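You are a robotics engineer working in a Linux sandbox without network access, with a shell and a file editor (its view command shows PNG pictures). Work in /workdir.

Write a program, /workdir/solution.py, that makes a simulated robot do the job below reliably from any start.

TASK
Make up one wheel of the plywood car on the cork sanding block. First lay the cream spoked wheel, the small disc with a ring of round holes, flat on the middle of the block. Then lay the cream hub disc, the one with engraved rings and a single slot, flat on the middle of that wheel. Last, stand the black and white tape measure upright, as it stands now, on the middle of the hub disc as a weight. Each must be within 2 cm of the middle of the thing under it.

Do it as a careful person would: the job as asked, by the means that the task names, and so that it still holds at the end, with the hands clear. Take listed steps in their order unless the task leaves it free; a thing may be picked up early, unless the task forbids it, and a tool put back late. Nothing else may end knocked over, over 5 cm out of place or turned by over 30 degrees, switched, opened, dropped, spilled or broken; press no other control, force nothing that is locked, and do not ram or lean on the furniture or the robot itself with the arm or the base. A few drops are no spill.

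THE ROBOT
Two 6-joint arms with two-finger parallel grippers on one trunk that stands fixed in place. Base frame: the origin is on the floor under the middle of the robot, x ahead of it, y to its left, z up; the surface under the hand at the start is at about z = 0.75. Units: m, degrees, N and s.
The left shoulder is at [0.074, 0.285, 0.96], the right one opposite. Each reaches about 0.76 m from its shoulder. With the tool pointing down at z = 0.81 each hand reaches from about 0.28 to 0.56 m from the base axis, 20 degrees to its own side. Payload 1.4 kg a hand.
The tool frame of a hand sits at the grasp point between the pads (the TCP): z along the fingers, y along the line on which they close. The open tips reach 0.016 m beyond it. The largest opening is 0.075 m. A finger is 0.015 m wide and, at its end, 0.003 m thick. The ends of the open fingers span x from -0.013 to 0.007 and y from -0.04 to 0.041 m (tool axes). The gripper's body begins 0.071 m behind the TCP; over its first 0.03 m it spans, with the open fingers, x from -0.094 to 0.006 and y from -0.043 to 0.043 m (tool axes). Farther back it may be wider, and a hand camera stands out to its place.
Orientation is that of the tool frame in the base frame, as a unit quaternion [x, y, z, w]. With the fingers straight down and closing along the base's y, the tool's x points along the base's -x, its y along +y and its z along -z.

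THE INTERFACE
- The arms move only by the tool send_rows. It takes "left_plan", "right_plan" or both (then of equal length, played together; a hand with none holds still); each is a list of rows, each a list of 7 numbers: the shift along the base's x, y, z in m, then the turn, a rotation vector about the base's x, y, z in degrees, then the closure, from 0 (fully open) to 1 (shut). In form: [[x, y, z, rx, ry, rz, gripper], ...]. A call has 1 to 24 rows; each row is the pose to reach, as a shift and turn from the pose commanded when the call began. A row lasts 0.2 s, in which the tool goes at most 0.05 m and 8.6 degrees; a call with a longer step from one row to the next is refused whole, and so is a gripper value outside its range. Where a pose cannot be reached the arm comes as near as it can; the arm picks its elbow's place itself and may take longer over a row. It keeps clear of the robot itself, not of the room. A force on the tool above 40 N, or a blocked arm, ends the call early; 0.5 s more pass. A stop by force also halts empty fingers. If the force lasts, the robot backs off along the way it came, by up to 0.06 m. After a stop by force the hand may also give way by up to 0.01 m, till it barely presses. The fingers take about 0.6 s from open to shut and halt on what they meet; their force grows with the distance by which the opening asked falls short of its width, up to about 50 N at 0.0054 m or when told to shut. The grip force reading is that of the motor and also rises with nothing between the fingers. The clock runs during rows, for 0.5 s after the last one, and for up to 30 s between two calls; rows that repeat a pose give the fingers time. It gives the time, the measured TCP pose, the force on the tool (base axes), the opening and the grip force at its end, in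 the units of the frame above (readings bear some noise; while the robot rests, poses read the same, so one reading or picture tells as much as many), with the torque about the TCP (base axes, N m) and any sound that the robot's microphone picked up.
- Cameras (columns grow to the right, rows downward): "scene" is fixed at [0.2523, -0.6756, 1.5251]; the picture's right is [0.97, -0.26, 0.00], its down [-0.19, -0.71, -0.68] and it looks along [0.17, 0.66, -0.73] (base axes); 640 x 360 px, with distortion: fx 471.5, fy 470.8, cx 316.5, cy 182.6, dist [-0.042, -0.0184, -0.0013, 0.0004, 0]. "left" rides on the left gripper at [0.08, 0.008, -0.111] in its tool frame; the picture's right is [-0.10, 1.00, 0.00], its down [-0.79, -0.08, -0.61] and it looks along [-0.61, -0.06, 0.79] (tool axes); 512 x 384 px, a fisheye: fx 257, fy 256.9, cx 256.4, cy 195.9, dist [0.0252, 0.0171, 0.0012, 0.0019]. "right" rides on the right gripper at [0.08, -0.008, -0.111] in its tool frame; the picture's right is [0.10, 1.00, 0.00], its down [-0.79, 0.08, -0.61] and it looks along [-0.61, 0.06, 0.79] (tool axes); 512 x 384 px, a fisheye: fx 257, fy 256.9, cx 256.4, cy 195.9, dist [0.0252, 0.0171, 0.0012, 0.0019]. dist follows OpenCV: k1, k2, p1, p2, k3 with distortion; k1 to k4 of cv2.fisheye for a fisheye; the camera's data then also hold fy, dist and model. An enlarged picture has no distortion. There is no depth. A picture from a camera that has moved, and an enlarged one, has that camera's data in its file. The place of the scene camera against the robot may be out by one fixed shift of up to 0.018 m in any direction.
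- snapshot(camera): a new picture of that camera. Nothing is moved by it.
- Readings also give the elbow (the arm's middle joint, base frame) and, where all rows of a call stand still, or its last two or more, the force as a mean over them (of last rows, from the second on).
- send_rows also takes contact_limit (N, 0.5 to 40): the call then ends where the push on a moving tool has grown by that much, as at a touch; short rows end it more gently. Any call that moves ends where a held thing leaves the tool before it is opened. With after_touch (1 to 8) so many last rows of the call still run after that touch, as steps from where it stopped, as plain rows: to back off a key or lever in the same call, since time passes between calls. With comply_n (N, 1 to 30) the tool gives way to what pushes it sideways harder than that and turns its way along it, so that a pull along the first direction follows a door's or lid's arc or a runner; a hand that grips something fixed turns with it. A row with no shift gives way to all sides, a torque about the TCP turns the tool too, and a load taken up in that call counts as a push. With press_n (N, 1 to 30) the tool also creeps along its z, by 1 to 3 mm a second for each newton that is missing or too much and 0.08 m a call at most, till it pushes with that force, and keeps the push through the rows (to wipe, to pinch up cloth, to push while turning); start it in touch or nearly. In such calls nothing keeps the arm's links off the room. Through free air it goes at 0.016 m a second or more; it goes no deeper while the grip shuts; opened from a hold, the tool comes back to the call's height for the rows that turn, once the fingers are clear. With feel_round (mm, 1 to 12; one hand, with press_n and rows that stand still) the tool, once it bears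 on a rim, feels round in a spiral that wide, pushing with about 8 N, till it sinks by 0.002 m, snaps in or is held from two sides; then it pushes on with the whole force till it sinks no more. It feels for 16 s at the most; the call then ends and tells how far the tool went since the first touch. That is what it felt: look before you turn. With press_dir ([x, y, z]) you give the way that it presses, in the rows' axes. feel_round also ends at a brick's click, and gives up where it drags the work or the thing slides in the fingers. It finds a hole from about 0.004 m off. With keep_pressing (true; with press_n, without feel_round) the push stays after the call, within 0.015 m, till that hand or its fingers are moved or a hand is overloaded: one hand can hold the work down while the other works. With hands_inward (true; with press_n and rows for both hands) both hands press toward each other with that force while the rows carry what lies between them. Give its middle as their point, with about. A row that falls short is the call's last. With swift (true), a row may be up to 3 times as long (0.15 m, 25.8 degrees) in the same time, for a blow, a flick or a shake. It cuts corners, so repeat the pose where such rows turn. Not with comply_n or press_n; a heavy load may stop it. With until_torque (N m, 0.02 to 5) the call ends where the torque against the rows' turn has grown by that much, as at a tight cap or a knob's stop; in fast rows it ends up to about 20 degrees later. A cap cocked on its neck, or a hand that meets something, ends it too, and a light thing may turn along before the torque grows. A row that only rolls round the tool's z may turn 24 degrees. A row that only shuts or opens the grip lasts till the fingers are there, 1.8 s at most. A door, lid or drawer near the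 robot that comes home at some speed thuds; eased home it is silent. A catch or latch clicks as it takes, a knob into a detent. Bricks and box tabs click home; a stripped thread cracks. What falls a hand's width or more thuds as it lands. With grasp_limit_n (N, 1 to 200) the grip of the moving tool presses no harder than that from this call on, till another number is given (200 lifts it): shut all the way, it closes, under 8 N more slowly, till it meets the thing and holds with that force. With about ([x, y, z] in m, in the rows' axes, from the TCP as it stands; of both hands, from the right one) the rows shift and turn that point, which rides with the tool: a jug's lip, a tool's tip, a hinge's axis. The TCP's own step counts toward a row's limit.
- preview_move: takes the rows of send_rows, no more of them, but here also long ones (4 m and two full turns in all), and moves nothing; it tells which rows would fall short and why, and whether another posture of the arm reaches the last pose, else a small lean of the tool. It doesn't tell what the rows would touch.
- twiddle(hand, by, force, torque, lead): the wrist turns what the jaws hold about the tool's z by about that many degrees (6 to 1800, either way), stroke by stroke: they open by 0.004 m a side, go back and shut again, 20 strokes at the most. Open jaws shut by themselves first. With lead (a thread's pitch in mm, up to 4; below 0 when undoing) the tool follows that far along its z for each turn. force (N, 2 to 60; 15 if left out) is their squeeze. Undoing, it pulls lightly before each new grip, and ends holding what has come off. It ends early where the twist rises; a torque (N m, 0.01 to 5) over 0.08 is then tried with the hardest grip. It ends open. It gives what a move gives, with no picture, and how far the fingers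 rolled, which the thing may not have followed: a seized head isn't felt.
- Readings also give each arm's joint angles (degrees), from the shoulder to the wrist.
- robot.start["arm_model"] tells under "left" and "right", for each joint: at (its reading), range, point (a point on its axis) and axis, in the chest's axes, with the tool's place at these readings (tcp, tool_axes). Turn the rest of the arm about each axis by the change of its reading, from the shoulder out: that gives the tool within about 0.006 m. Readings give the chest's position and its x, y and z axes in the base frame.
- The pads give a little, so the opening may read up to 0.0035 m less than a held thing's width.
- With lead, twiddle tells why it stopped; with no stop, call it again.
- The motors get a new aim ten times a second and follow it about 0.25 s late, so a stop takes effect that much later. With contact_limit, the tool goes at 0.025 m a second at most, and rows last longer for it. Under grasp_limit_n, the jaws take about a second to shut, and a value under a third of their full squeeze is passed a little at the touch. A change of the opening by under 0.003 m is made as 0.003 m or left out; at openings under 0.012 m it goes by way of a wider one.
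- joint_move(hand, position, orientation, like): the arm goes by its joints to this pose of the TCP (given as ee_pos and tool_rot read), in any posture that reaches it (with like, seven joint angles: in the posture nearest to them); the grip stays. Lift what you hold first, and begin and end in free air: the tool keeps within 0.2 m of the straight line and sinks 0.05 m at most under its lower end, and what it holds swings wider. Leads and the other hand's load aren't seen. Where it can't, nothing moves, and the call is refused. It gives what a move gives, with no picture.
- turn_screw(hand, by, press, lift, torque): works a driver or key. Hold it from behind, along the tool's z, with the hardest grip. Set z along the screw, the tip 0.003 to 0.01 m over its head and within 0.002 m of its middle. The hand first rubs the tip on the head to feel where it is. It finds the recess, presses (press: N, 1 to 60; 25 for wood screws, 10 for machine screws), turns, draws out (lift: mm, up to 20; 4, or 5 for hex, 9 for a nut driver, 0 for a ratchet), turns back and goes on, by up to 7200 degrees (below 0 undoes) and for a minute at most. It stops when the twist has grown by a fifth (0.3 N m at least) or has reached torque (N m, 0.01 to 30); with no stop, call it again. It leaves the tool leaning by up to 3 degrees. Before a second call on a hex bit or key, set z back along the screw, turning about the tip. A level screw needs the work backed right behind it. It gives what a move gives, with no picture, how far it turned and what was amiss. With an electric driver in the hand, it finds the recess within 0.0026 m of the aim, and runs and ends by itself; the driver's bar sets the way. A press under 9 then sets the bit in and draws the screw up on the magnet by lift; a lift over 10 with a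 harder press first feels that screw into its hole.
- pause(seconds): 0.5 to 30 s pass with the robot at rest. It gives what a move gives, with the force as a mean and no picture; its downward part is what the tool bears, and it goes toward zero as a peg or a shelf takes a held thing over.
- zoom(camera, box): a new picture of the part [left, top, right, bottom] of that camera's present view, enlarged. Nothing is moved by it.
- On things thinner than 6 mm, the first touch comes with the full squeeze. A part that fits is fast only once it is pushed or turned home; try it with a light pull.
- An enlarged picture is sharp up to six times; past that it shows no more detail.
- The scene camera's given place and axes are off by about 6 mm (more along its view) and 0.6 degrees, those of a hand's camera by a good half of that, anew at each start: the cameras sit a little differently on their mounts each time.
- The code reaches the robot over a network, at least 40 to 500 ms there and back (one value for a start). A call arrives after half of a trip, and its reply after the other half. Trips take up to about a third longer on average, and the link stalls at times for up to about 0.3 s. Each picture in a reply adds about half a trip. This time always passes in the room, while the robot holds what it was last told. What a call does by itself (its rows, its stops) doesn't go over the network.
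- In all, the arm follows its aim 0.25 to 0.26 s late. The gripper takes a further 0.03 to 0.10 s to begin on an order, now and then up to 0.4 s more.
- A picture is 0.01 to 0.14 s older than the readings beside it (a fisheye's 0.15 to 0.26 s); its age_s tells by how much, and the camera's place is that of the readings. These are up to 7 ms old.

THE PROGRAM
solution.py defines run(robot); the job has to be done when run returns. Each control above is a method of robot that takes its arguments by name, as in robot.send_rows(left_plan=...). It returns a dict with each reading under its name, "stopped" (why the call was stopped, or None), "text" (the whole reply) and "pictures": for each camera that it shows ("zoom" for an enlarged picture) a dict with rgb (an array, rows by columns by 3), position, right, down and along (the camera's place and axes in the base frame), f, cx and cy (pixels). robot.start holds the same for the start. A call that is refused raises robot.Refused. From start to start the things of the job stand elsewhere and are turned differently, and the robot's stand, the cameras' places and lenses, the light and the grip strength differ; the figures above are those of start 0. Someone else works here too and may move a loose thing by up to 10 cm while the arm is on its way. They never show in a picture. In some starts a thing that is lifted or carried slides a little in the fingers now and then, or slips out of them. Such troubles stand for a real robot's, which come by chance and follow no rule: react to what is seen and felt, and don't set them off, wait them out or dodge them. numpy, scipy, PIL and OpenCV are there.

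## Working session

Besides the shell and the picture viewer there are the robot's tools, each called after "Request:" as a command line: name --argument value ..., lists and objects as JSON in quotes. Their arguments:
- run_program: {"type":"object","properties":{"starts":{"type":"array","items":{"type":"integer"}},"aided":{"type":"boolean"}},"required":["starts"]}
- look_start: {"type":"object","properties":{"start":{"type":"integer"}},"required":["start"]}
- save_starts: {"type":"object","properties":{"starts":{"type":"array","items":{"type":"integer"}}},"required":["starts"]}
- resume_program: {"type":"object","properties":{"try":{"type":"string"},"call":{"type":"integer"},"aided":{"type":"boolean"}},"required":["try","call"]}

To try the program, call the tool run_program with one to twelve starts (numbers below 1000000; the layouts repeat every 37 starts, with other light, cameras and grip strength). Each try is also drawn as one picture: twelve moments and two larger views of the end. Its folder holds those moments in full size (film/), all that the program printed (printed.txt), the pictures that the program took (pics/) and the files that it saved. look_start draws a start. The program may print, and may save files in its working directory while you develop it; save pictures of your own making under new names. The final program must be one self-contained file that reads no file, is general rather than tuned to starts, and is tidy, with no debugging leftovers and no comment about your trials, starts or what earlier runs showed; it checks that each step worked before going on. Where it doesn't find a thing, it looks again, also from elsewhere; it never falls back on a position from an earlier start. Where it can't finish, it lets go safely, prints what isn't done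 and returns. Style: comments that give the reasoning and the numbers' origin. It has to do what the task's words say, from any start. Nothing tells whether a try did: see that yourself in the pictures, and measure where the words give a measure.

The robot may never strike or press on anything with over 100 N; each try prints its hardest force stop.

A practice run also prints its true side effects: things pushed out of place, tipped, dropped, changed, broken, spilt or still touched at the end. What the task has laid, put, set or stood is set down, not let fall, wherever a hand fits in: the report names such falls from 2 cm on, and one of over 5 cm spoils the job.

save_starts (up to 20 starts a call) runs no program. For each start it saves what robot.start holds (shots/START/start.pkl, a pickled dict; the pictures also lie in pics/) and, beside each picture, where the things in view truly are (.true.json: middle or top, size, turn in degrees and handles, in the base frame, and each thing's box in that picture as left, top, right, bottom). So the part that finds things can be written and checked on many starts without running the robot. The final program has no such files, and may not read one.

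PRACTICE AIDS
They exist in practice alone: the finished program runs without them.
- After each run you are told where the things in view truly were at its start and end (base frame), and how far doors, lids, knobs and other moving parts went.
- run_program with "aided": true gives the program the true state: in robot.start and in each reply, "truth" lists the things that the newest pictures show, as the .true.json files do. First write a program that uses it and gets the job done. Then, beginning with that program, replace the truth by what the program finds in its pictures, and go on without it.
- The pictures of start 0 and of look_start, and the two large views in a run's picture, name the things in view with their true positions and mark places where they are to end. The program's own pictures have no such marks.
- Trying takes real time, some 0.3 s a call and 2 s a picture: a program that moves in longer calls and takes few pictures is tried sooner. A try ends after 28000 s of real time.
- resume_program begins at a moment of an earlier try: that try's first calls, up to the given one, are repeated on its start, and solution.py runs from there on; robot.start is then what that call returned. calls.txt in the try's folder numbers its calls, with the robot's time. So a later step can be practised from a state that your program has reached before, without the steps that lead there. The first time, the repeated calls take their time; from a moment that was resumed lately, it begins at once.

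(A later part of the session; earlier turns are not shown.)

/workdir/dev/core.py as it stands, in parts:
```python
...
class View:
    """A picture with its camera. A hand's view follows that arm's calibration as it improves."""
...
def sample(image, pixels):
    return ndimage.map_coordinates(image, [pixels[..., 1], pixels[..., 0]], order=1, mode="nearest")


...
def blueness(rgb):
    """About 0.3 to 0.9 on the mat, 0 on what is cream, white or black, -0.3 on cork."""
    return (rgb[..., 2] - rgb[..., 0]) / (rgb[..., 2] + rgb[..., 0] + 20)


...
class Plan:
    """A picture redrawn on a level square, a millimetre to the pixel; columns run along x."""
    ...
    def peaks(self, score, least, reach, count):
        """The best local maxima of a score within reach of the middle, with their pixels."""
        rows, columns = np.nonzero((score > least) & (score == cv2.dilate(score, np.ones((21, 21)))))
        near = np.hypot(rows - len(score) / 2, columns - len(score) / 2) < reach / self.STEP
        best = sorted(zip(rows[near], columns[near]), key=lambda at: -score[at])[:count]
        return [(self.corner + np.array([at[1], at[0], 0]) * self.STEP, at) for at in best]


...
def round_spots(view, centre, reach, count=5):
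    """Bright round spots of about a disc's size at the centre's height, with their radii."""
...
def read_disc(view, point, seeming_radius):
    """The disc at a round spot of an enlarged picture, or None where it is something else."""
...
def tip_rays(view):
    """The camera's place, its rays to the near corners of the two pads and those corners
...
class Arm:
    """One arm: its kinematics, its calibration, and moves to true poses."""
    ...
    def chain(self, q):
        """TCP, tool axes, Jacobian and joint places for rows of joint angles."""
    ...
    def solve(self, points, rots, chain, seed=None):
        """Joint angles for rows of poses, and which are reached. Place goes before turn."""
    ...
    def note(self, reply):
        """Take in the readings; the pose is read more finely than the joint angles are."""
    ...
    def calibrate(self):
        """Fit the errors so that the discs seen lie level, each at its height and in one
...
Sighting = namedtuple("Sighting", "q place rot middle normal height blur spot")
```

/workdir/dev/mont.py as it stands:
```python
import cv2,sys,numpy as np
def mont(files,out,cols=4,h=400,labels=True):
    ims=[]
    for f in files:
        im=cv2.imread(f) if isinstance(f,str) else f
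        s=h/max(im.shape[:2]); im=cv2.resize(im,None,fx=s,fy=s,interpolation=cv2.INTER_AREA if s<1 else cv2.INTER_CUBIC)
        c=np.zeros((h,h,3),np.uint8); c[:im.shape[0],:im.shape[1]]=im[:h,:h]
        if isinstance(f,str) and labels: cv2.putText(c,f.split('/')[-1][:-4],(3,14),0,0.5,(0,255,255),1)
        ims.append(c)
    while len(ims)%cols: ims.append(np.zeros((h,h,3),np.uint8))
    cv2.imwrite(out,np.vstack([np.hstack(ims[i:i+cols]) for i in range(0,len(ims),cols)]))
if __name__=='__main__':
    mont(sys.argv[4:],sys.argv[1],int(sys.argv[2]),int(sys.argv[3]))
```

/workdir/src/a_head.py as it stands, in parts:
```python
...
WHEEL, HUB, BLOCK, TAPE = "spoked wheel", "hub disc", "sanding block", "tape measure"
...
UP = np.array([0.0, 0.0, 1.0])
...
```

View /workdir/tmp/a.png

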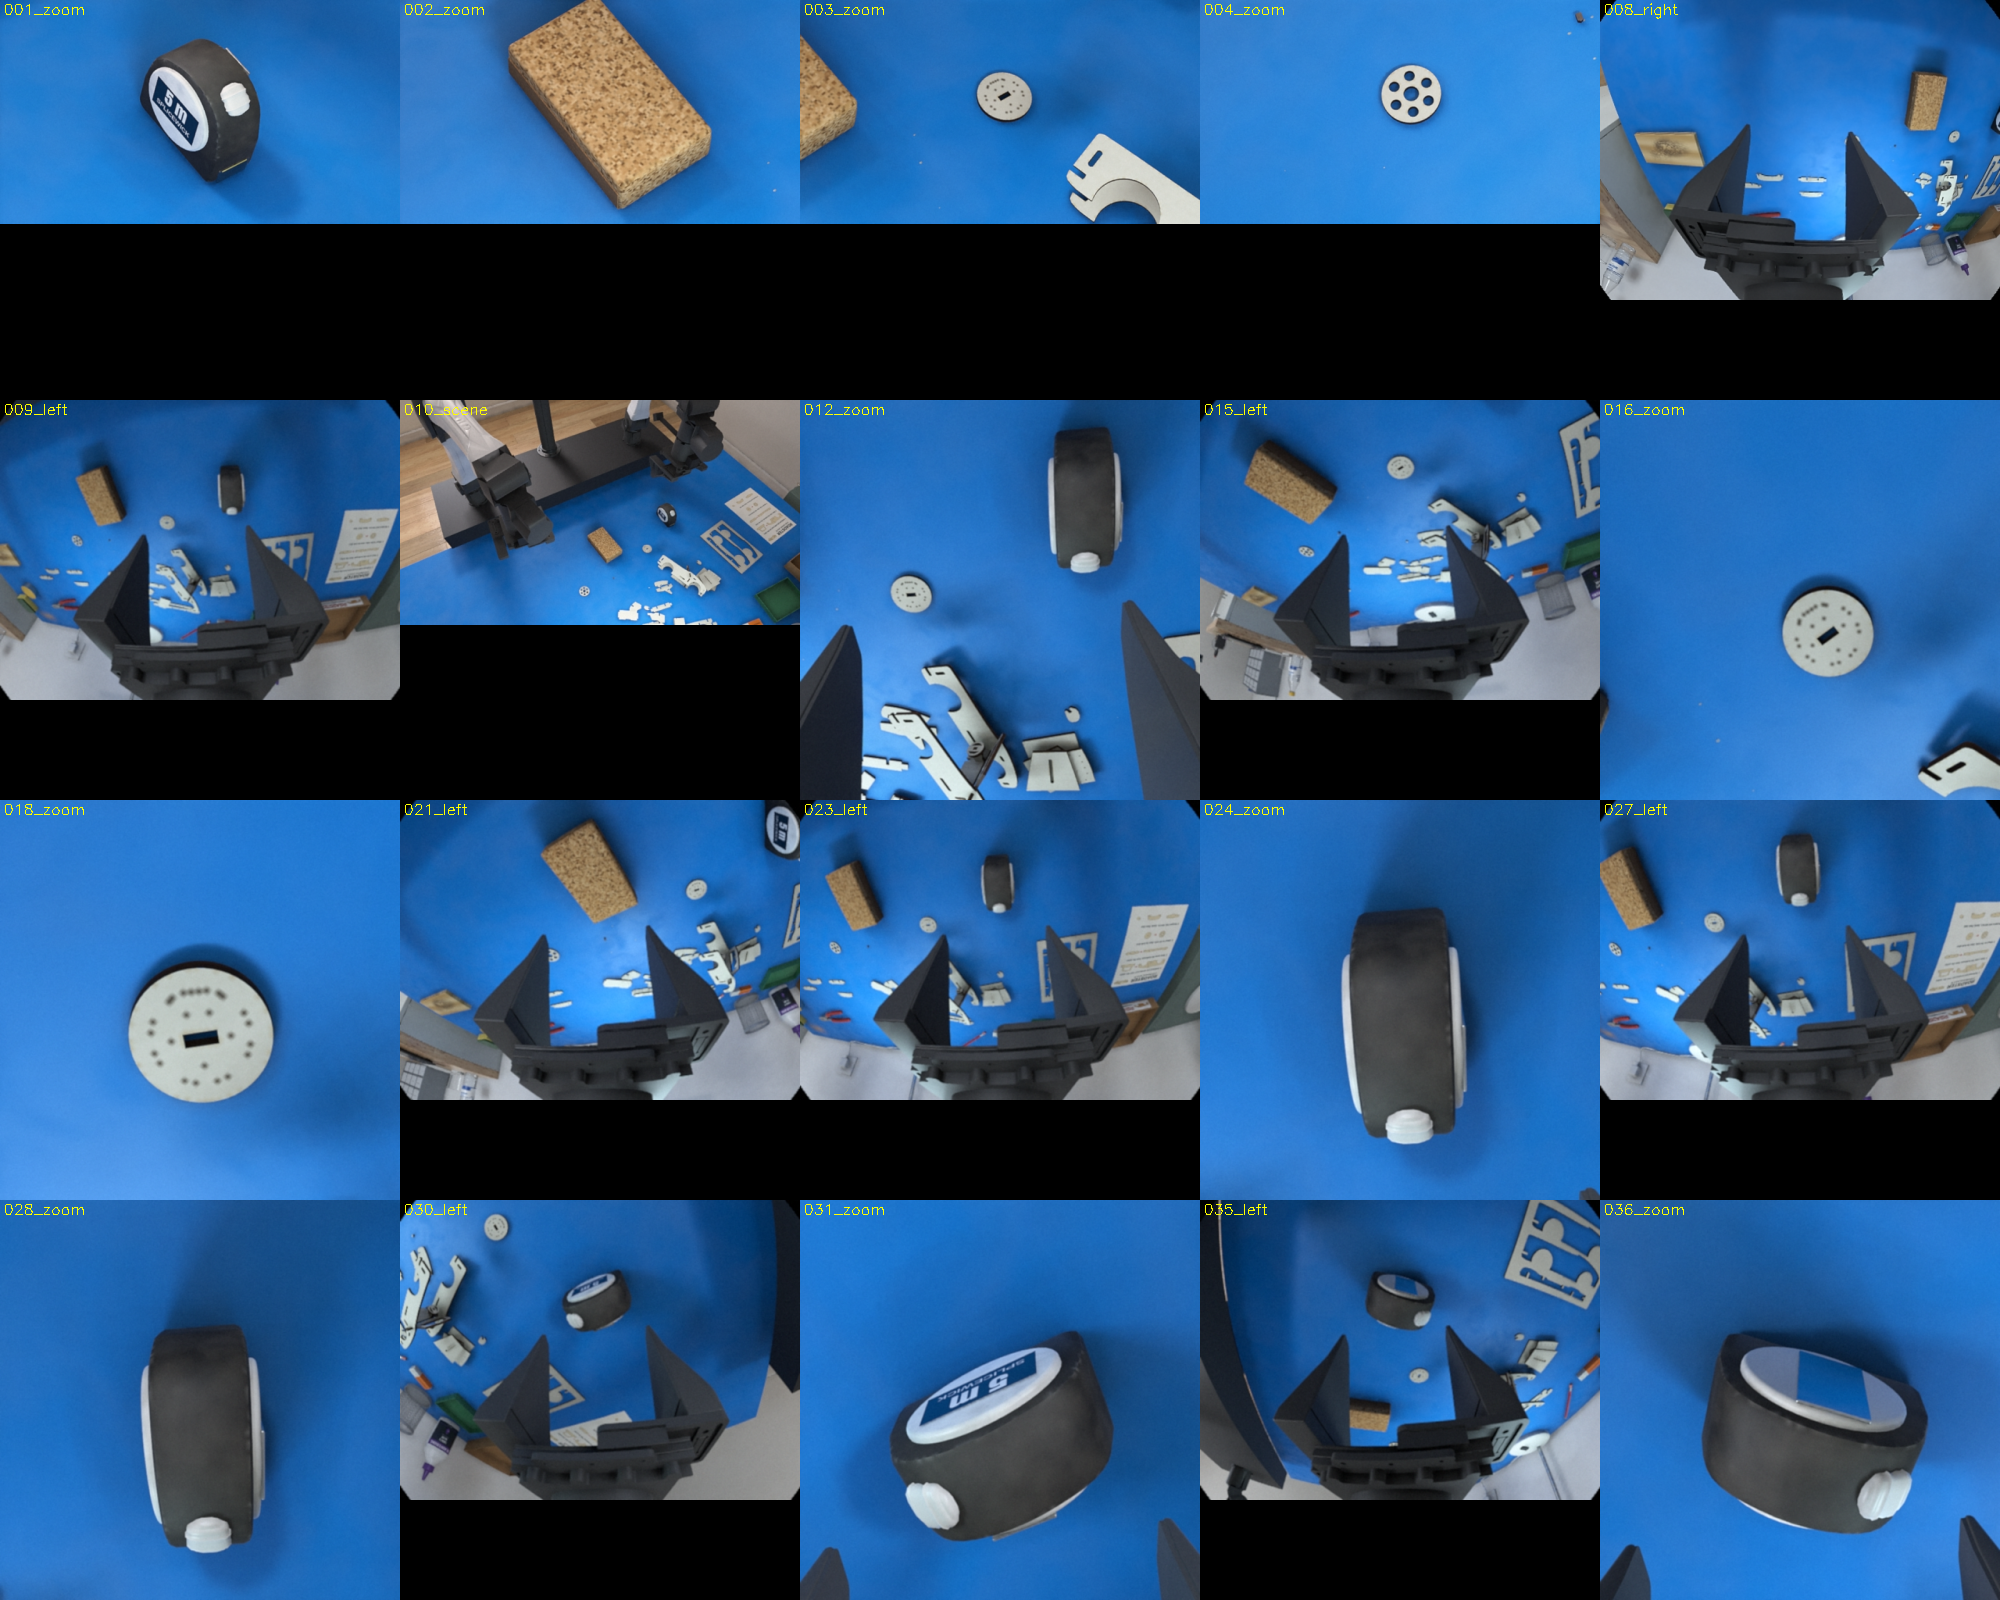

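View /workdir/tmp/b.png

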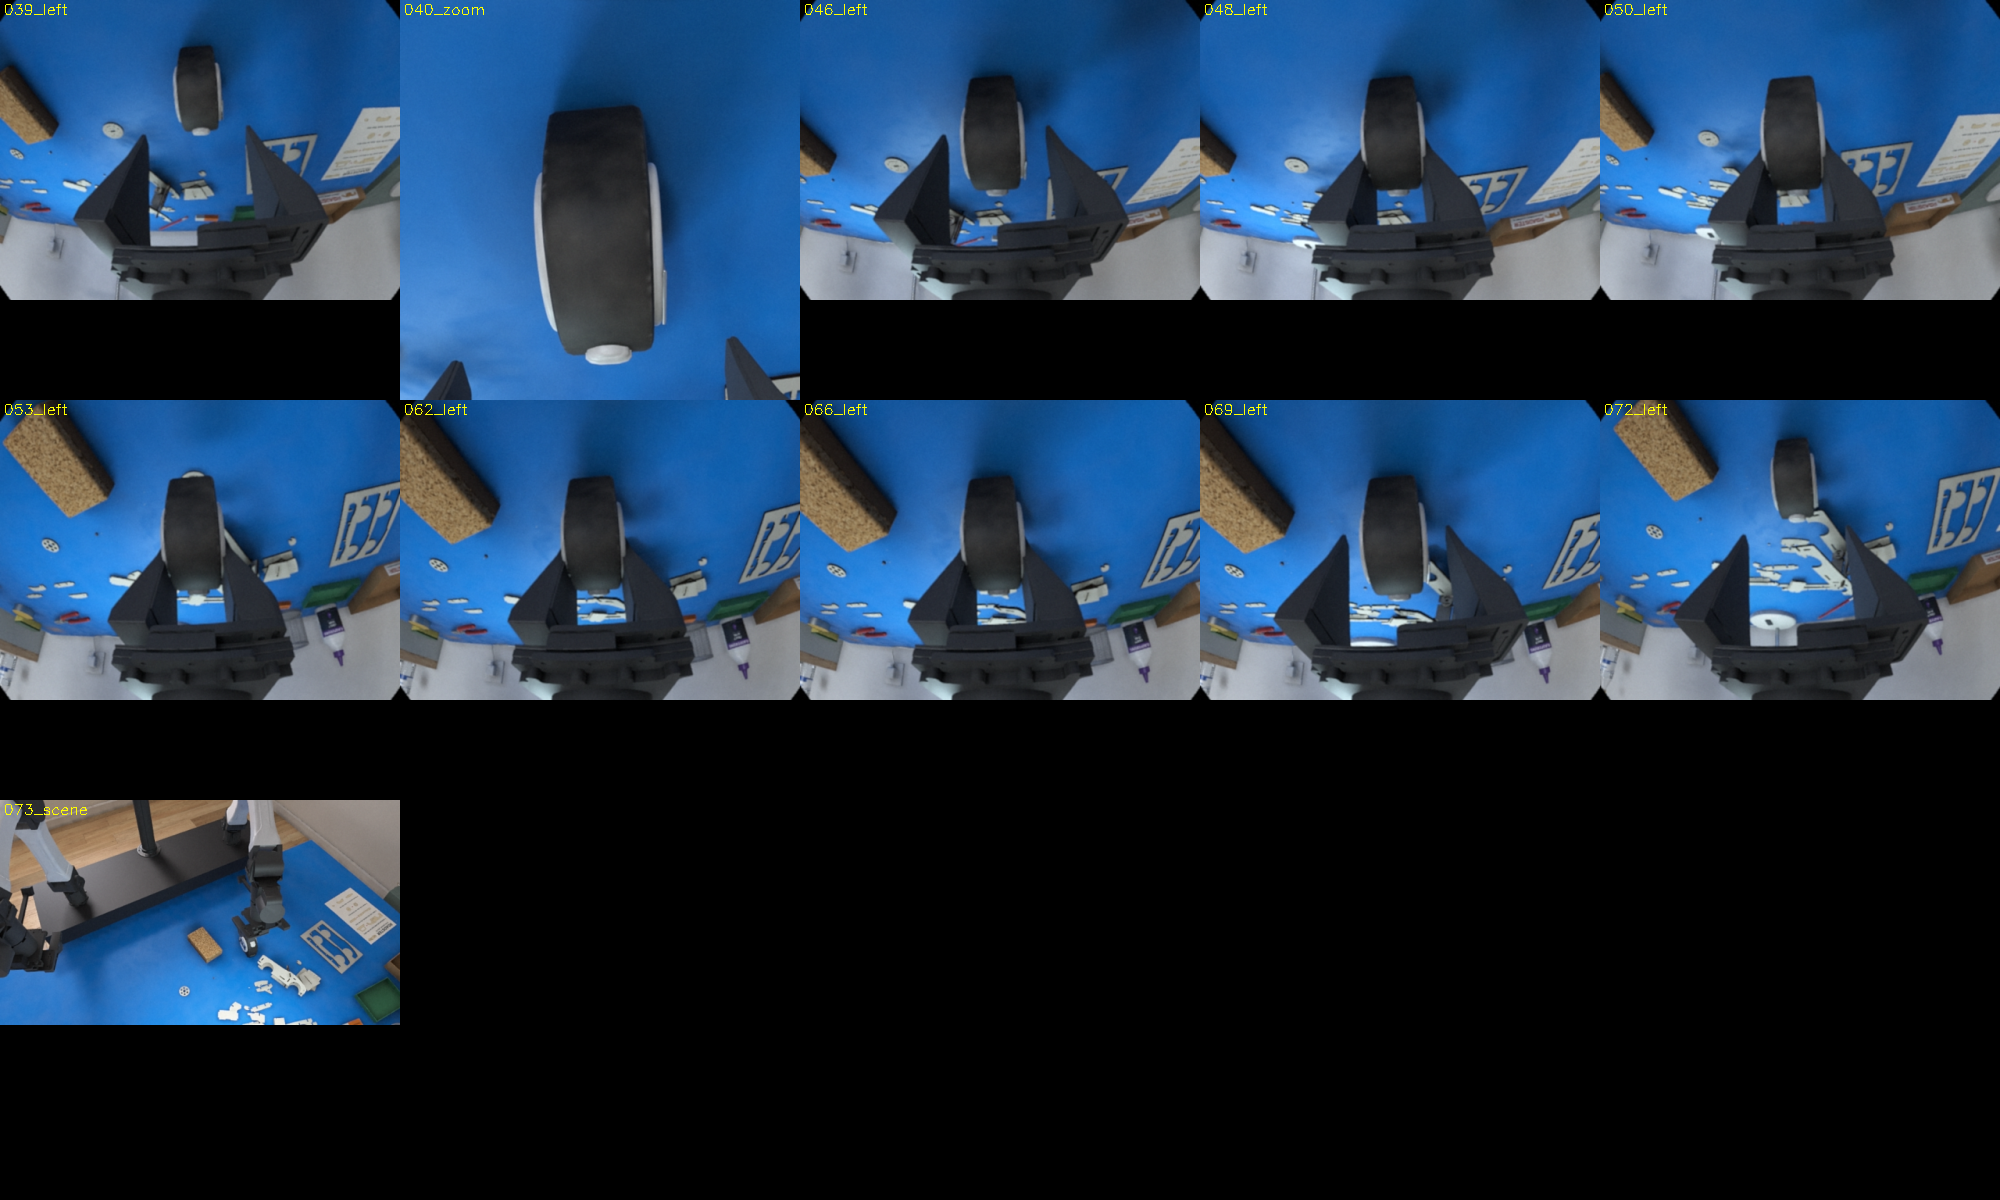

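```bash
cd /workdir && cat > tmp/t5.py <<'E'
import sys,pickle,numpy as np; sys.path.insert(0,'dev')
import core as S
from scipy.spatial.transform import Rotation as Rot
np.set_printoptions(precision=2,suppress=True,linewidth=200,legacy='1.25')
A=[];B=[]
for run in sys.argv[1:]:
    L=pickle.load(open(f'runs/{run}/log.pkl','rb'))
    class R: start=L[0][2]
    a=S.Arm(R,'left'); qa=a.q.copy()
    for n,kw,r in L:
        if n=='send_rows' and 'left_plan' in kw:
            row=np.array(kw['left_plan'][-1]); p,rot,_,_=a.chain(qa[None])
            pt=p[0]+row[:3]; rt=Rot.from_rotvec(row[3:6],degrees=True).as_matrix()@rot[0]
            a.note(r); old=qa
            s=qa.copy()
            for _ in range(30): s=a.solve(pt[None],rt[None],a.chain,s)[0][0]
            qa=s
            J=a.chain(a.q[None])[2][0]
            F=np.array(r.get('left_mean force',r['left_ft_force'])); tau=J.T@np.r_[F,r['left_ft_torque']]
            held=a.width<0.04
            if run==sys.argv[1]: print(f"{r['time_s']:5.1f}",int(held),'lag',np.degrees(qa-a.q),'tau',tau,'step',np.degrees(qa-old),'Jz',J[2])
            A.append(qa-a.q);B.append(tau)
A=np.array(A);B=np.array(B)
print('K',[-(A[:,i]@B[:,i])/(A[:,i]@A[:,i]) for i in range(6)],[np.corrcoef(A[:,i],B[:,i])[0,1] for i in range(6)])
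E
python tmp/t5.py 007_start9 007_start16 007_start32
```

```text
  6.4 0 lag [-0.24  0.65 -0.17  0.15 -0.27 -0.48] tau [ 0.22 -0.03  0.22  0.25 -0.1   0.03] step [-16.27   0.28   4.52  -3.47  -0.3  -16.05] Jz [-0.   -0.27 -0.21  0.04 -0.01 -0.  ]
 13.2 0 lag [ 0.12  1.37 -1.59  1.15 -0.32 -0.69] tau [-0.23  1.3   2.28  1.89  0.07 -0.01] step [ 22.7   39.46 -39.55 -14.98   1.57  -7.79] Jz [-0.   -0.48 -0.27 -0.02  0.   -0.  ]
 16.1 0 lag [ 0.11  0.2   0.14 -0.14  0.2   0.3 ] tau [-0.47 -0.87 -1.09 -0.69  0.15  0.01] step [ 1.33 -2.59  8.28 -7.2   7.04 31.18] Jz [-0.   -0.49 -0.28 -0.03 -0.    0.  ]
 18.5 0 lag [-0.01  1.35 -1.65  1.08 -0.29 -0.47] tau [-0.67  1.29  2.1   1.9   0.25 -0.18] step [ 15.3    6.68 -17.72  14.91  -3.66  -3.75] Jz [-0.   -0.49 -0.27 -0.02 -0.01  0.  ]
 21.9 0 lag [-0.02  0.49 -0.46  0.23 -0.26 -0.43] tau [ 0.24  0.94  1.72  1.17 -0.03  0.01] step [-38.4  -20.32  25.42   3.32  -5.41 -17.72] Jz [-0.   -0.38 -0.23  0.03 -0.01  0.  ]
 24.0 0 lag [-0.31  0.64 -0.39 -0.22 -0.14 -0.37] tau [ 0.25  0.44  1.67  1.59 -0.05 -0.02] step [-0.95  8.68 -3.29 -5.83  0.13 -0.95] Jz [-0.   -0.41 -0.23  0.03 -0.01  0.  ]
 28.0 0 lag [-0.35 -0.8   0.27 -0.23 -0.12  0.22] tau [-0.14 -0.13 -0.51 -0.38  0.03 -0.02] step [ -3.78 -16.54  28.28 -12.35  -0.02  66.51] Jz [-0.   -0.38 -0.25 -0.01 -0.04  0.  ]
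 33.5 0 lag [ 0.17 -1.15  0.88 -0.63  0.03 -0.33] tau [ 0.03 -0.72 -1.98 -1.53 -0.01 -0.04] step [   9.67    7.37  -11.77    4.38   -0.01 -107.61] Jz [-0.   -0.38 -0.22  0.02  0.02 -0.  ]
 35.2 0 lag [ 0.01 -0.92  0.34 -0.29 -0.01 -0.5 ] tau [-0.12 -0.26 -1.69 -1.47  0.08 -0.19] step [  1.88  -2.47   3.99  -1.51   0.01 -21.41] Jz [-0.   -0.38 -0.23  0.01  0.03 -0.  ]
 39.2 0 lag [ 0.01 -0.61  0.13 -0.24  0.56  0.43] tau [ 0.12 -0.22 -1.19 -0.89 -0.08  0.02] step [ -4.86  -8.58  17.43 -23.27   4.31  64.91] Jz [-0.   -0.38 -0.27 -0.04 -0.    0.  ]
 41.9 0 lag [-0.12  0.78  0.06 -0.13  0.41  0.22] tau [ 0.35 -0.43 -0.09  0.14 -0.14  0.05] step [ -0.21   7.59   5.47 -11.86  -0.07  -0.08] Jz [-0.   -0.39 -0.24 -0.04 -0.    0.  ]
 43.0 0 lag [-0.17  0.69 -0.69  0.34  0.3   0.34] tau [ 0.46  0.49  1.66  1.1  -0.19 -0.06] step [-0.07  0.19 -0.6   0.44  0.38  0.15] Jz [-0.   -0.38 -0.24 -0.04 -0.    0.  ]
 44.1 0 lag [-0.15 -0.64 -0.34 -0.06 -0.1   0.13] tau [ 0.27  0.77  0.24 -0.11 -0.09 -0.01] step [ 0.   -1.39 -0.4   0.13 -0.51  0.12] Jz [-0.   -0.39 -0.24 -0.04 -0.    0.  ]
 45.3 0 lag [-0.19 -0.71  0.23 -0.04 -0.26 -0.38] tau [ 0.19 -0.3  -1.24 -0.83 -0.09  0.09] step [-0.    0.    1.   -0.57 -0.   -0.49] Jz [-0.   -0.39 -0.24 -0.04 -0.    0.  ]
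 47.4 1 lag [-0.1  -0.63 -0.1   0.2   0.12 -0.35] tau [ 0.17 -0.18 -0.58 -0.43 -0.13  0.03] step [0. 0. 0. 0. 0. 0.] Jz [-0.   -0.38 -0.24 -0.04 -0.    0.  ]
 49.5 1 lag [ 0.04 -1.28 -1.34  0.5   0.31 -0.21] tau [ 0.49  1.82  1.14 -0.03 -0.23  0.05] step [ 0.11 -6.39 -6.07 12.3   0.09  0.06] Jz [-0.   -0.38 -0.26 -0.03 -0.    0.  ]
 52.2 1 lag [-0.01  0.18 -1.27  0.35  0.08  0.16] tau [ 0.14  2.2   2.97  1.99 -0.08 -0.21] step [ 21.07  26.06 -42.48  18.64   2.74  10.87] Jz [-0.   -0.49 -0.28 -0.03 -0.    0.  ]
 54.3 1 lag [-0.08 -0.19  0.04 -0.88  0.24  0.03] tau [ 0.12  0.85  0.99  0.59 -0.05 -0.02] step [-0.13  2.31  6.73 -8.88 -0.   -0.12] Jz [-0.   -0.49 -0.27 -0.03 -0.    0.  ]
 55.6 1 lag [-0.14 -1.29 -0.61 -0.4   0.04 -0.08] tau [ 0.06  1.96  1.43  0.45 -0.05 -0.04] step [-0.15 -1.2  -0.6  -0.65  0.14 -0.  ] Jz [-0.   -0.49 -0.28 -0.03 -0.    0.  ]
 56.7 1 lag [-0.11 -1.89 -0.6  -0.26 -0.22 -0.16] tau [-0.19  2.27  1.31  0.14  0.07 -0.03] step [-0.   -0.69 -0.33  1.09 -0.34 -0.18] Jz [-0.   -0.49 -0.28 -0.03 -0.    0.  ]
 57.9 1 lag [-0.17 -2.22 -0.46 -0.57 -0.32 -0.19] tau [ 0.11  1.42  0.19 -0.57 -0.04  0.07] step [ 0.   -0.59 -0.   -0.47 -0.12  0.  ] Jz [-0.   -0.49 -0.28 -0.03 -0.    0.  ]
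 59.0 1 lag [ 0.   -2.02 -0.21 -0.21 -0.01 -0.09] tau [ 0.2   1.1  -0.8  -1.43 -0.05  0.15] step [-0.   -0.33  0.93 -0.31 -0.09 -0.04] Jz [-0.   -0.49 -0.28 -0.04 -0.    0.  ]
 60.2 1 lag [ 0.05 -0.1  -0.29 -0.26  0.02  0.12] tau [-0.39  1.51  2.03  1.32  0.12 -0.11] step [ 0.28  2.81 -0.6   0.78  0.42  0.34] Jz [-0.   -0.49 -0.27 -0.03 -0.    0.  ]
 61.3 1 lag [-0.02 -1.17 -0.37 -0.27 -0.05  0.11] tau [ 0.06  0.92  0.07 -0.41 -0.01  0.08] step [-0.28 -1.2  -0.   -0.46 -0.2   0.  ] Jz [-0.   -0.49 -0.28 -0.03 -0.    0.  ]
 63.4 1 lag [-0.06  0.54  0.08 -1.17  0.12 -0.23] tau [-0.27 -1.53 -1.31 -0.59  0.05  0.04] step [ 0.21  2.32  2.03 -2.53  0.17 -0.16] Jz [-0.   -0.49 -0.27 -0.03 -0.    0.  ]
 64.7 1 lag [-0.01  0.85  0.4  -1.79  0.14 -0.18] tau [ 0.4  -2.08 -1.73 -0.69 -0.17  0.13] step [ 0.    0.34  0.31 -0.64  0.    0.  ] Jz [-0.   -0.49 -0.27 -0.03 -0.    0.  ]
 66.5 1 lag [-0.07  0.82 -0.09 -0.42  0.13 -0.17] tau [-0.04 -0.94 -0.67 -0.18 -0.03  0.01] step [0. 0. 0. 0. 0. 0.] Jz [-0.   -0.49 -0.27 -0.03 -0.    0.  ]
 68.0 0 lag [ 0.02  0.64 -0.02 -0.51  0.28 -0.13] tau [-0.14  0.42  1.47  1.31  0.01 -0.1 ] step [0. 0. 0. 0. 0. 0.] Jz [-0.   -0.49 -0.27 -0.03 -0.    0.  ]
 70.5 0 lag [-0.05 -1.14  0.11 -0.18  0.1  -0.11] tau [ 0.04  0.96  0.53  0.03 -0.01  0.  ] step [ -0.08  -5.39 -12.26  16.29  -0.03  -0.02] Jz [-0.   -0.49 -0.29 -0.03 -0.    0.  ]
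K [24.698699924496516, 26.214854407842708, 98.0999402032368, -26.449465424089652, 6.489333778202715, -0.46522474884514314] [-0.22990439363536772, -0.35972478634287336, -0.7455121112321977, 0.3244493183391705, -0.23618590363416503, -0.004771887825389918]
```

```bash
cd /workdir && cat > tmp/t6.py <<'E'
# colour statistics inside true shapes
import sys,pickle,json,numpy as np,cv2; sys.path.insert(0,'dev')
import core as S
np.set_printoptions(precision=2,suppress=True,linewidth=200,legacy='1.25')
ims=[]
for i in range(40):
    s=pickle.load(open(f'shots/{i}/start.pkl','rb'))
    row=[]
    for c in('scene','left','right'):
        for t in json.load(open(f'shots/{i}/pics/000_{c}.true.json'))['things']:
            if t['name'] in('tape measure','sanding block') and 'box' in t and c!='right':
                b=t['box']; cx,cy=(b[0]+b[2])//2,(b[1]+b[3])//2; h=max(b[2]-b[0],b[3]-b[1])*2//3+2
                im=cv2.getRectSubPix(s['pictures'][c]['rgb'],(2*h,2*h),(cx,cy)); im=cv2.resize(im,(64,64),interpolation=cv2.INTER_AREA).astype(np.float32)
                bl=S.blueness(im); v=np.clip(128+bl*400,0,255)
                ims.append(np.hstack([im[...,::-1],cv2.applyColorMap(v.astype(np.uint8),cv2.COLORMAP_JET)]).astype(np.uint8))
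while len(ims)%12: ims.append(ims[0]*0)
cv2.imwrite('tmp/a.png',np.vstack([np.hstack(ims[i:i+12]) for i in range(0,len(ims),12)]))
E
python tmp/t6.py;  python dev/mont.py tmp/b.png 4 500 runs/007_start{9,32}/pics/00[1-4]_zoom.png
```

```text
(no output)
```

View /workdir/tmp/a.png

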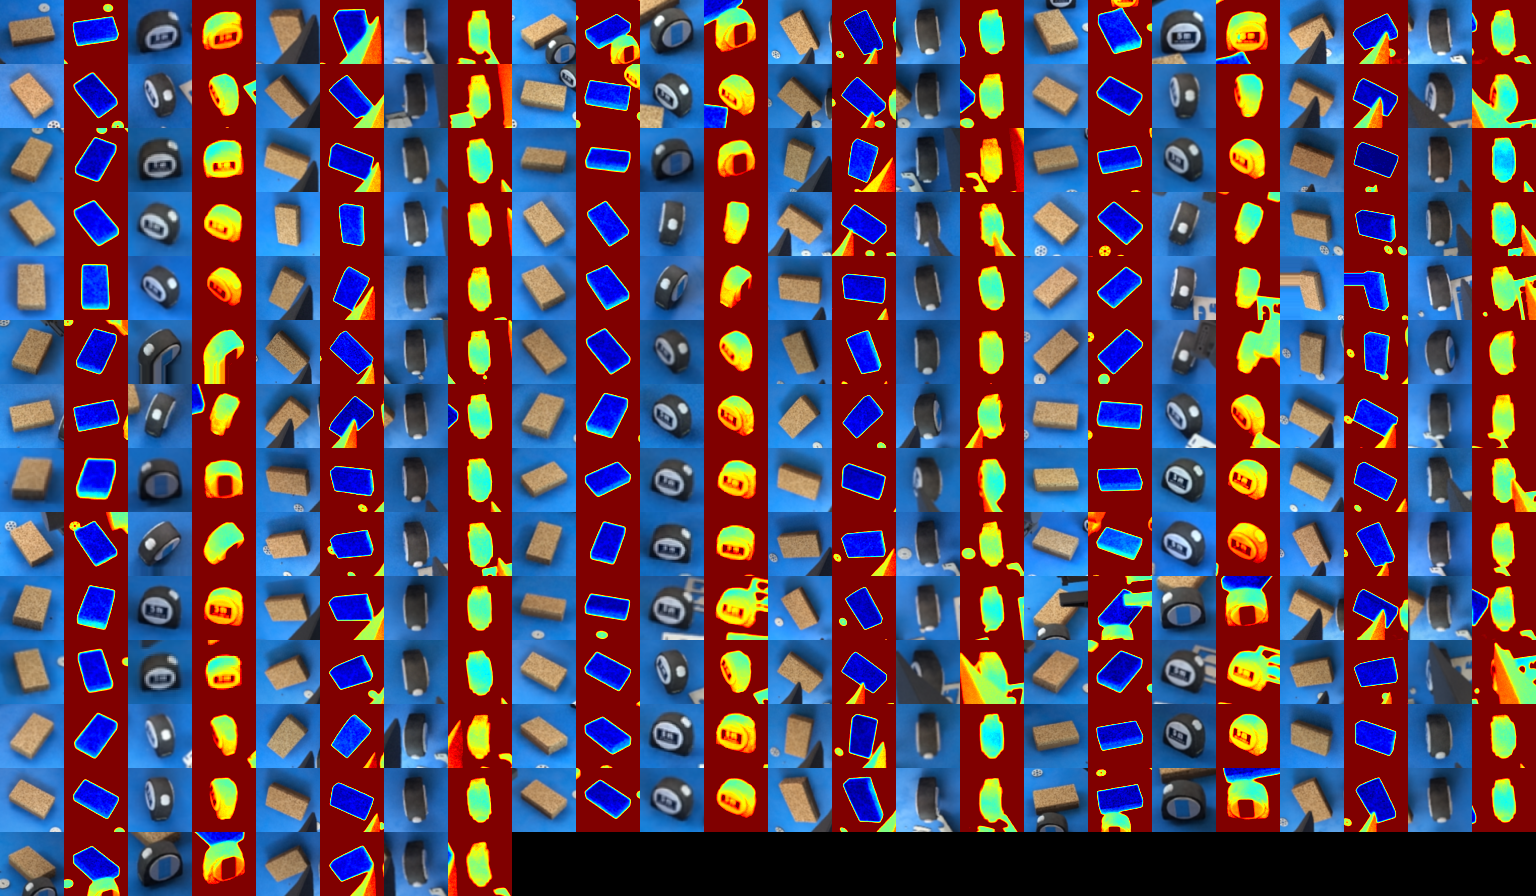

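View /workdir/tmp/b.png

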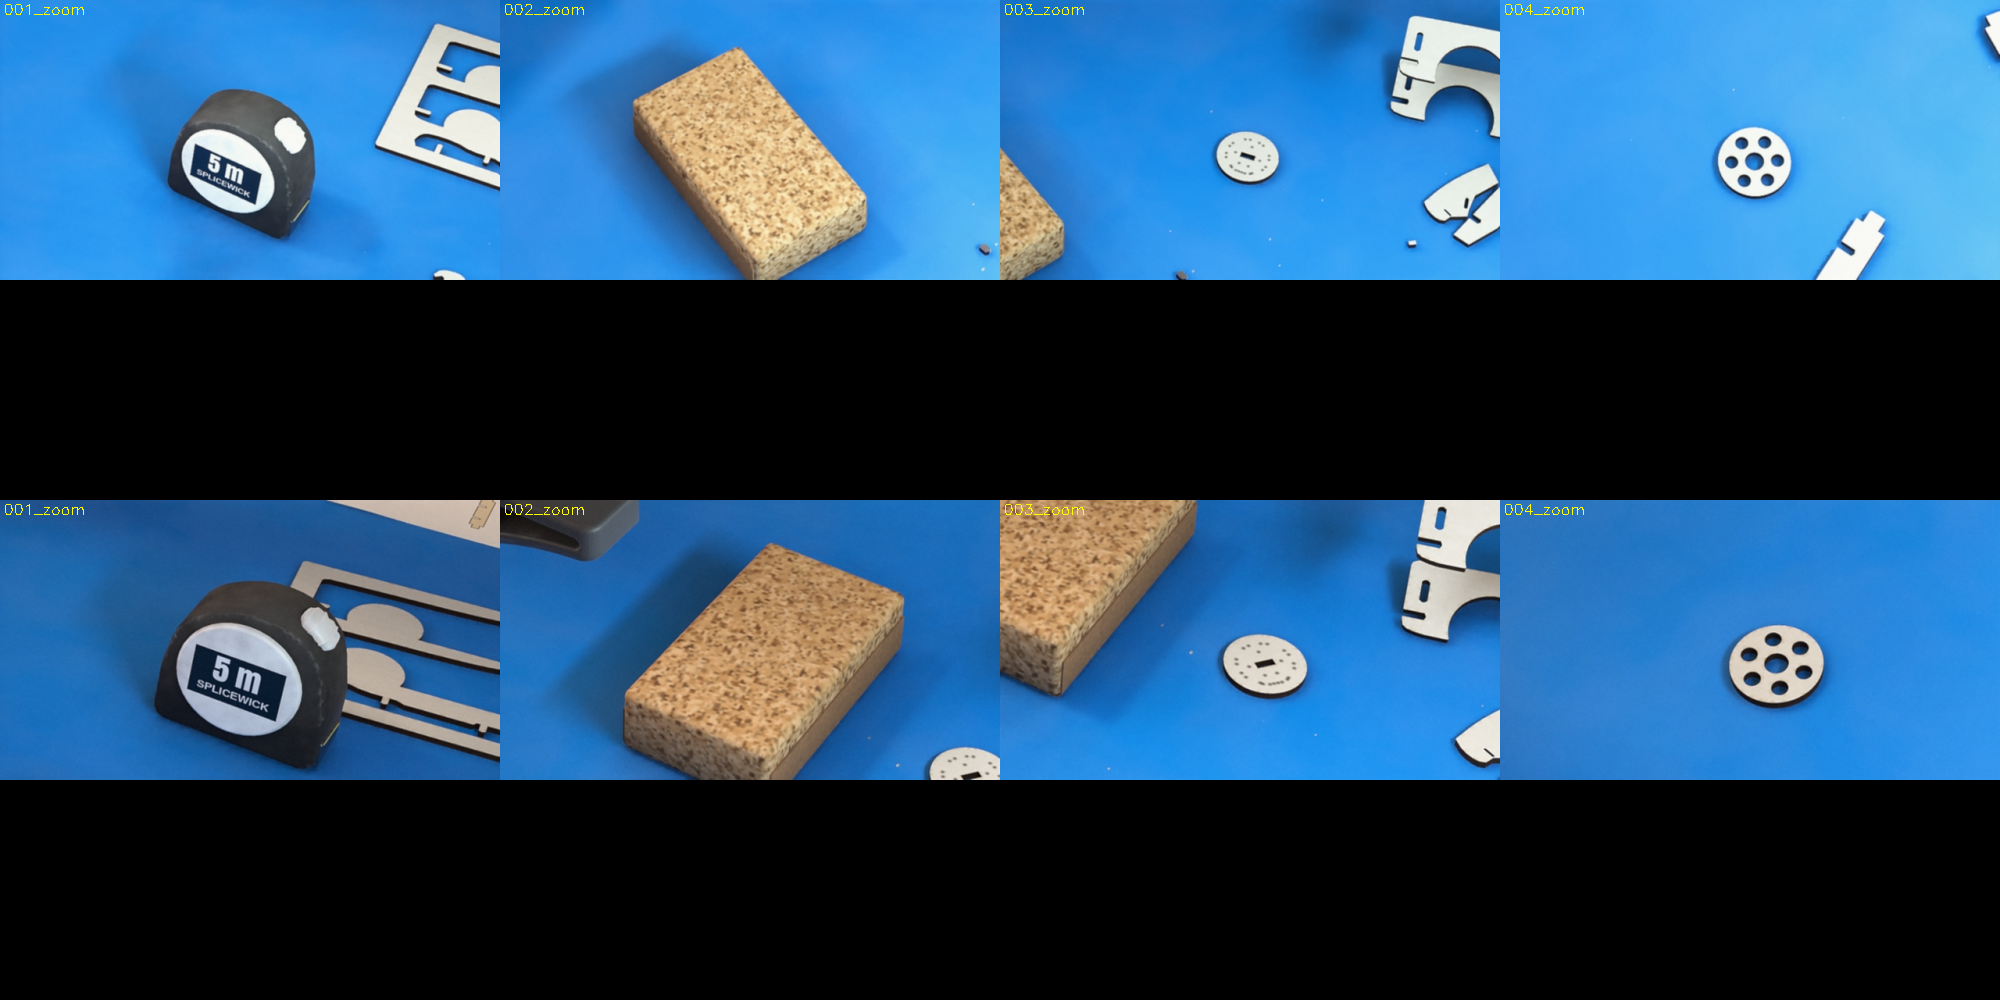

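```bash
cd /workdir && cat > src/b2_solid.py <<'E'


# -- the block and the tape measure

Solid = namedtuple("Solid", "name point rot share")  # share: how well the picture bears it out


def ramp(values, zero, one):
    return np.clip((values - zero) / (one - zero), 0, 1)


def likeness(rgb, name):
    """1 for the thing's colour, -1 for the mat and the other thing, 0 for what tells nothing."""
    blue = blueness(rgb)
    mat, cork = ramp(blue, 0.2, 0.36), ramp(blue, -0.06, -0.16)
    if name == BLOCK:
        return cork - mat
    dark = ramp(rgb.max(-1), 125, 85)
    cork = ramp(blue, -0.13, -0.2)  # warm light tints the black case nearly that much
    return dark * (1 - mat) * (1 - cork) - mat - cork


class Silhouette:
    """Fits the outline of the block or the tape measure, both convex, to a picture."""

    def __init__(self, view, name, centre, reach):
        self.name, self.reach = name, reach
        self.plan = Plan(view, centre, reach + 0.08)
        self.like = likeness(self.plan.rgb, name) * self.plan.known
        self.sums = np.cumsum(self.like, axis=1, dtype=float) - self.like / 2

    def hull(self, point, rot):
        pixels = self.plan.pixels(point + SHAPE[self.name] @ rot.T)
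        return pixels[cv2.convexHull(pixels.astype(np.float32), returnPoints=False)[:, 0]]

    def cover(self, point, rot):
        """The sum of the likeness inside the outline, taken along it (Green's theorem)."""
        hull = self.hull(point, rot)
        edges = np.roll(hull, -1, axis=0) - hull
        along = hull[:, None] + edges[:, None] * np.linspace(0.02, 0.98, 25)[:, None]
        return sample(self.sums, along).mean(1) @ edges[:, 1]

    def fit(self, point, rot, shifts, turns, doubt=0.0):
        """The best pose, moving along and about the given axes; `doubt` ties it to the guess."""
        shifts, turns = np.array(shifts) * 0.001, np.array(turns) * np.radians(1.5)

        def pose(x):
            return (point + x[:len(shifts)] @ shifts,
                    Rotation.from_rotvec(x[len(shifts):] @ turns).as_matrix() @ rot)

        size = len(shifts) + len(turns)
        x = minimize(lambda x: doubt * x @ x - self.cover(*pose(x)), np.zeros(size), method="Nelder-Mead",
                     options=dict(initial_simplex=np.vstack([np.zeros(size), 4 * np.eye(size)]),
                                  xatol=0.1, fatol=0.5)).x
        return Solid(self.name, *pose(x), self.share(*pose(x)))

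    def share(self, point, rot):
        """The thing's colour inside the outline less that in a band round it. The band rules
        out larger things of that colour, such as the display base or the robot."""
        inside = cv2.fillConvexPoly(np.zeros(self.like.shape, np.uint8), np.int32(self.hull(point, rot)), 1)
        distance = cv2.distanceTransform(1 - inside, cv2.DIST_L2, 3)
        inside, band = inside > 0, (distance > 3) & (distance < 9)
        known = self.plan.known > 0
        if not inside.any() or known[inside].mean() < 0.6 or known[band].mean() < 0.5:
            return -1.0
        return self.like[inside & known].mean() - 2 * np.maximum(self.like[band & known], 0).mean()

    def search(self, stance):
        """The best fit anywhere within reach, for a thing that rests turned by `stance`."""
        blobs = cv2.GaussianBlur(np.maximum(self.like, 0), (0, 0), 14)
        turns = Rotation.from_rotvec(np.outer(np.arange(0, 180, 15), UP), degrees=True).as_matrix() @ stance
        fits = [self.fit(point, max(turns, key=lambda rot: self.cover(point, rot)), np.eye(3)[:2], [UP])
                for point, _ in self.plan.peaks(blobs, 0.2, self.reach, 12)]
        return max(fits, key=lambda fit: fit.share, default=None)
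E
cat > tmp/t7.py <<'E'
# fit the tape's shape from calibrated views
import sys,pickle,numpy as np,cv2; sys.path.insert(0,'dev')
import core as S
from mont import mont
from scipy.optimize import minimize
from scipy.spatial.transform import Rotation as Rot
np.set_printoptions(precision=2,suppress=True,linewidth=200,legacy='1.25')
def shape(p):
    rx,top,cz,fb,ht=p[:5]*0.001
    a=np.radians(np.arange(0,181,15)); prof=np.r_[np.c_[rx*np.cos(a),cz+(top-cz)*np.sin(a)],[[-fb,0.004],[-fb+0.003,0],[fb-0.003,0],[fb,0.004]]]
    return np.array([[x,s*ht,z-0.0335] for x,z in prof for s in(-1,1)])
S.SHAPE={S.TAPE:shape(np.array([33,66,33,35,13.5]))}
sets=[]
for run in ['007_start9','007_start16','007_start32']:
    L=pickle.load(open(f'runs/{run}/log.pkl','rb'))
    class R: start=L[0][2]
    T={t['name']:np.array(t['centre']) for t in R.start['truth']}
    a=S.Arm(R,'left'); k=0; views=[]
    for n,kw,r in L:
        if 'left_ee_pos' in r: a.note(r)
        if n=='zoom' and kw['camera']=='left':
            k+=1; v=S.View(r['pictures']['zoom'],a)
            if k==1: a.tip_rays=S.tip_rays(v); a.calibrate()
            elif k in(2,3):
                P=np.r_[T[S.HUB][:2],0.753]
                for s in S.round_spots(v,P,0.07):
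                    d=S.read_disc(v,*s)
                    if d and d.name==S.HUB: a.sightings.append(S.Sighting(v.q,*v.mount,d.middle,d.facing,0.753,np.radians(0.12),'a')); a.calibrate(); break
            else: views.append(v)
    c=np.r_[T[S.TAPE][:2],0.7835]
    sil=[S.Silhouette(v,S.TAPE,c,0.03) for v in views]
    sc=S.View([r for n,kw,r in L if n=='zoom'][0]['pictures']['zoom']); ss=S.Silhouette(sc,S.TAPE,c,0.03)
    for s in sil+[ss]:
        f=s.search(np.eye(3)); print(run,(f.point-c)*1000,Rot.from_matrix(f.rot).as_rotvec(degrees=True),round(f.share,2))
    sets.append([sil,sil[0].search(np.eye(3))]); sets.append([[ss],ss.search(np.eye(3))])
p=np.array([33,66,33,35,13.5])
for it in range(5):
    def cost(p):
        S.SHAPE[S.TAPE]=shape(p); return -sum(s.cover(f.point,f.rot) for sil,f in sets for s in sil)
    p=minimize(cost,p,method='Nelder-Mead',options=dict(initial_simplex=p+np.vstack([np.zeros(5),np.eye(5)]),xatol=.05,fatol=1)).x; print(p,cost(p))
    for st in sets:
        sil,f=st
        def pose(x): return f.point+[x[0]/1000,x[1]/1000,0],Rot.from_rotvec([0,0,x[2]],degrees=True).as_matrix()@f.rot
        x=minimize(lambda x:-sum(s.cover(*pose(x)) for s in sil),np.zeros(3),method='Nelder-Mead',options=dict(initial_simplex=np.vstack([np.zeros(3),np.eye(3)]))).x
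        st[1]=S.Solid('',*pose(x),0)
ims=[]
for sil,f in sets:
    for s in sil:
        im=cv2.resize(s.plan.rgb[...,::-1].astype(np.uint8),None,fx=3,fy=3,interpolation=cv2.INTER_CUBIC)
        cv2.polylines(im,[np.int32(s.hull(f.point,f.rot)*3+1)],True,(0,255,255),1); ims.append(im[140:-140,140:-140])
mont(ims,'tmp/a.png',6,330)
E
cat src/a_head.py src/b_vis.py src/b2_solid.py src/c_arm.py > dev/core.py; python tmp/t7.py
```

```text
007_start9 [-1.8  -9.15  0.  ] [0.  0.  4.6] 0.79
007_start9 [-0.98 -8.61  0.  ] [0.   0.   4.75] 0.75
007_start9 [-2.04 -6.24  0.  ] [0.   0.   1.78] 0.66
007_start9 [ -2.18 -12.76   0.  ] [  0.     0.   175.25] 0.43
007_start9 [-0.22 -8.41  0.  ] [0.  0.  6.1] 0.76
007_start9 [ 0.4  -9.22  0.  ] [  -0.     -0.   -178.99] 0.37
007_start16 [2.29 2.73 0.  ] [ 0.    0.   -3.11] 0.92
007_start16 [2.58 2.83 0.  ] [ 0.    0.   -2.45] 0.89
007_start16 [2.62 4.56 0.  ] [0.  0.  1.3] 0.66
007_start16 [ 1.81 -1.2   0.  ] [  0.     0.   175.16] 0.59
007_start16 [4.07 2.28 0.  ] [0.   0.   7.74] 0.83
007_start16 [-8.74  7.78  0.  ] [  -0.     -0.   -178.03] 0.52
007_start32 [-0.83 -5.54  0.  ] [0.   0.   3.48] 0.84
007_start32 [ 0.93 -5.71  0.  ] [0.   0.   3.22] 0.83
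007_start32 [-0.13 -4.81  0.  ] [0.   0.   0.63] 0.66
007_start32 [-0.26 -7.6   0.  ] [  0.     0.   175.23] 0.68
007_start32 [ 0.48 -5.41  0.  ] [0.   0.   4.17] 0.85
007_start32 [  8.06 -13.12   0.  ] [  0.     0.   177.79] 0.36
[33.84 66.04 33.33 34.67 14.86] -42446.35058335933
[34.05 65.96 32.91 34.68 15.24] -43266.38092529149
[34.09 65.63 32.72 34.67 15.4 ] -43424.34475446873
[34.14 65.47 32.64 34.75 15.48] -43441.90459399317
[34.09 65.44 32.6  34.76 15.51] -43450.33423463937
```

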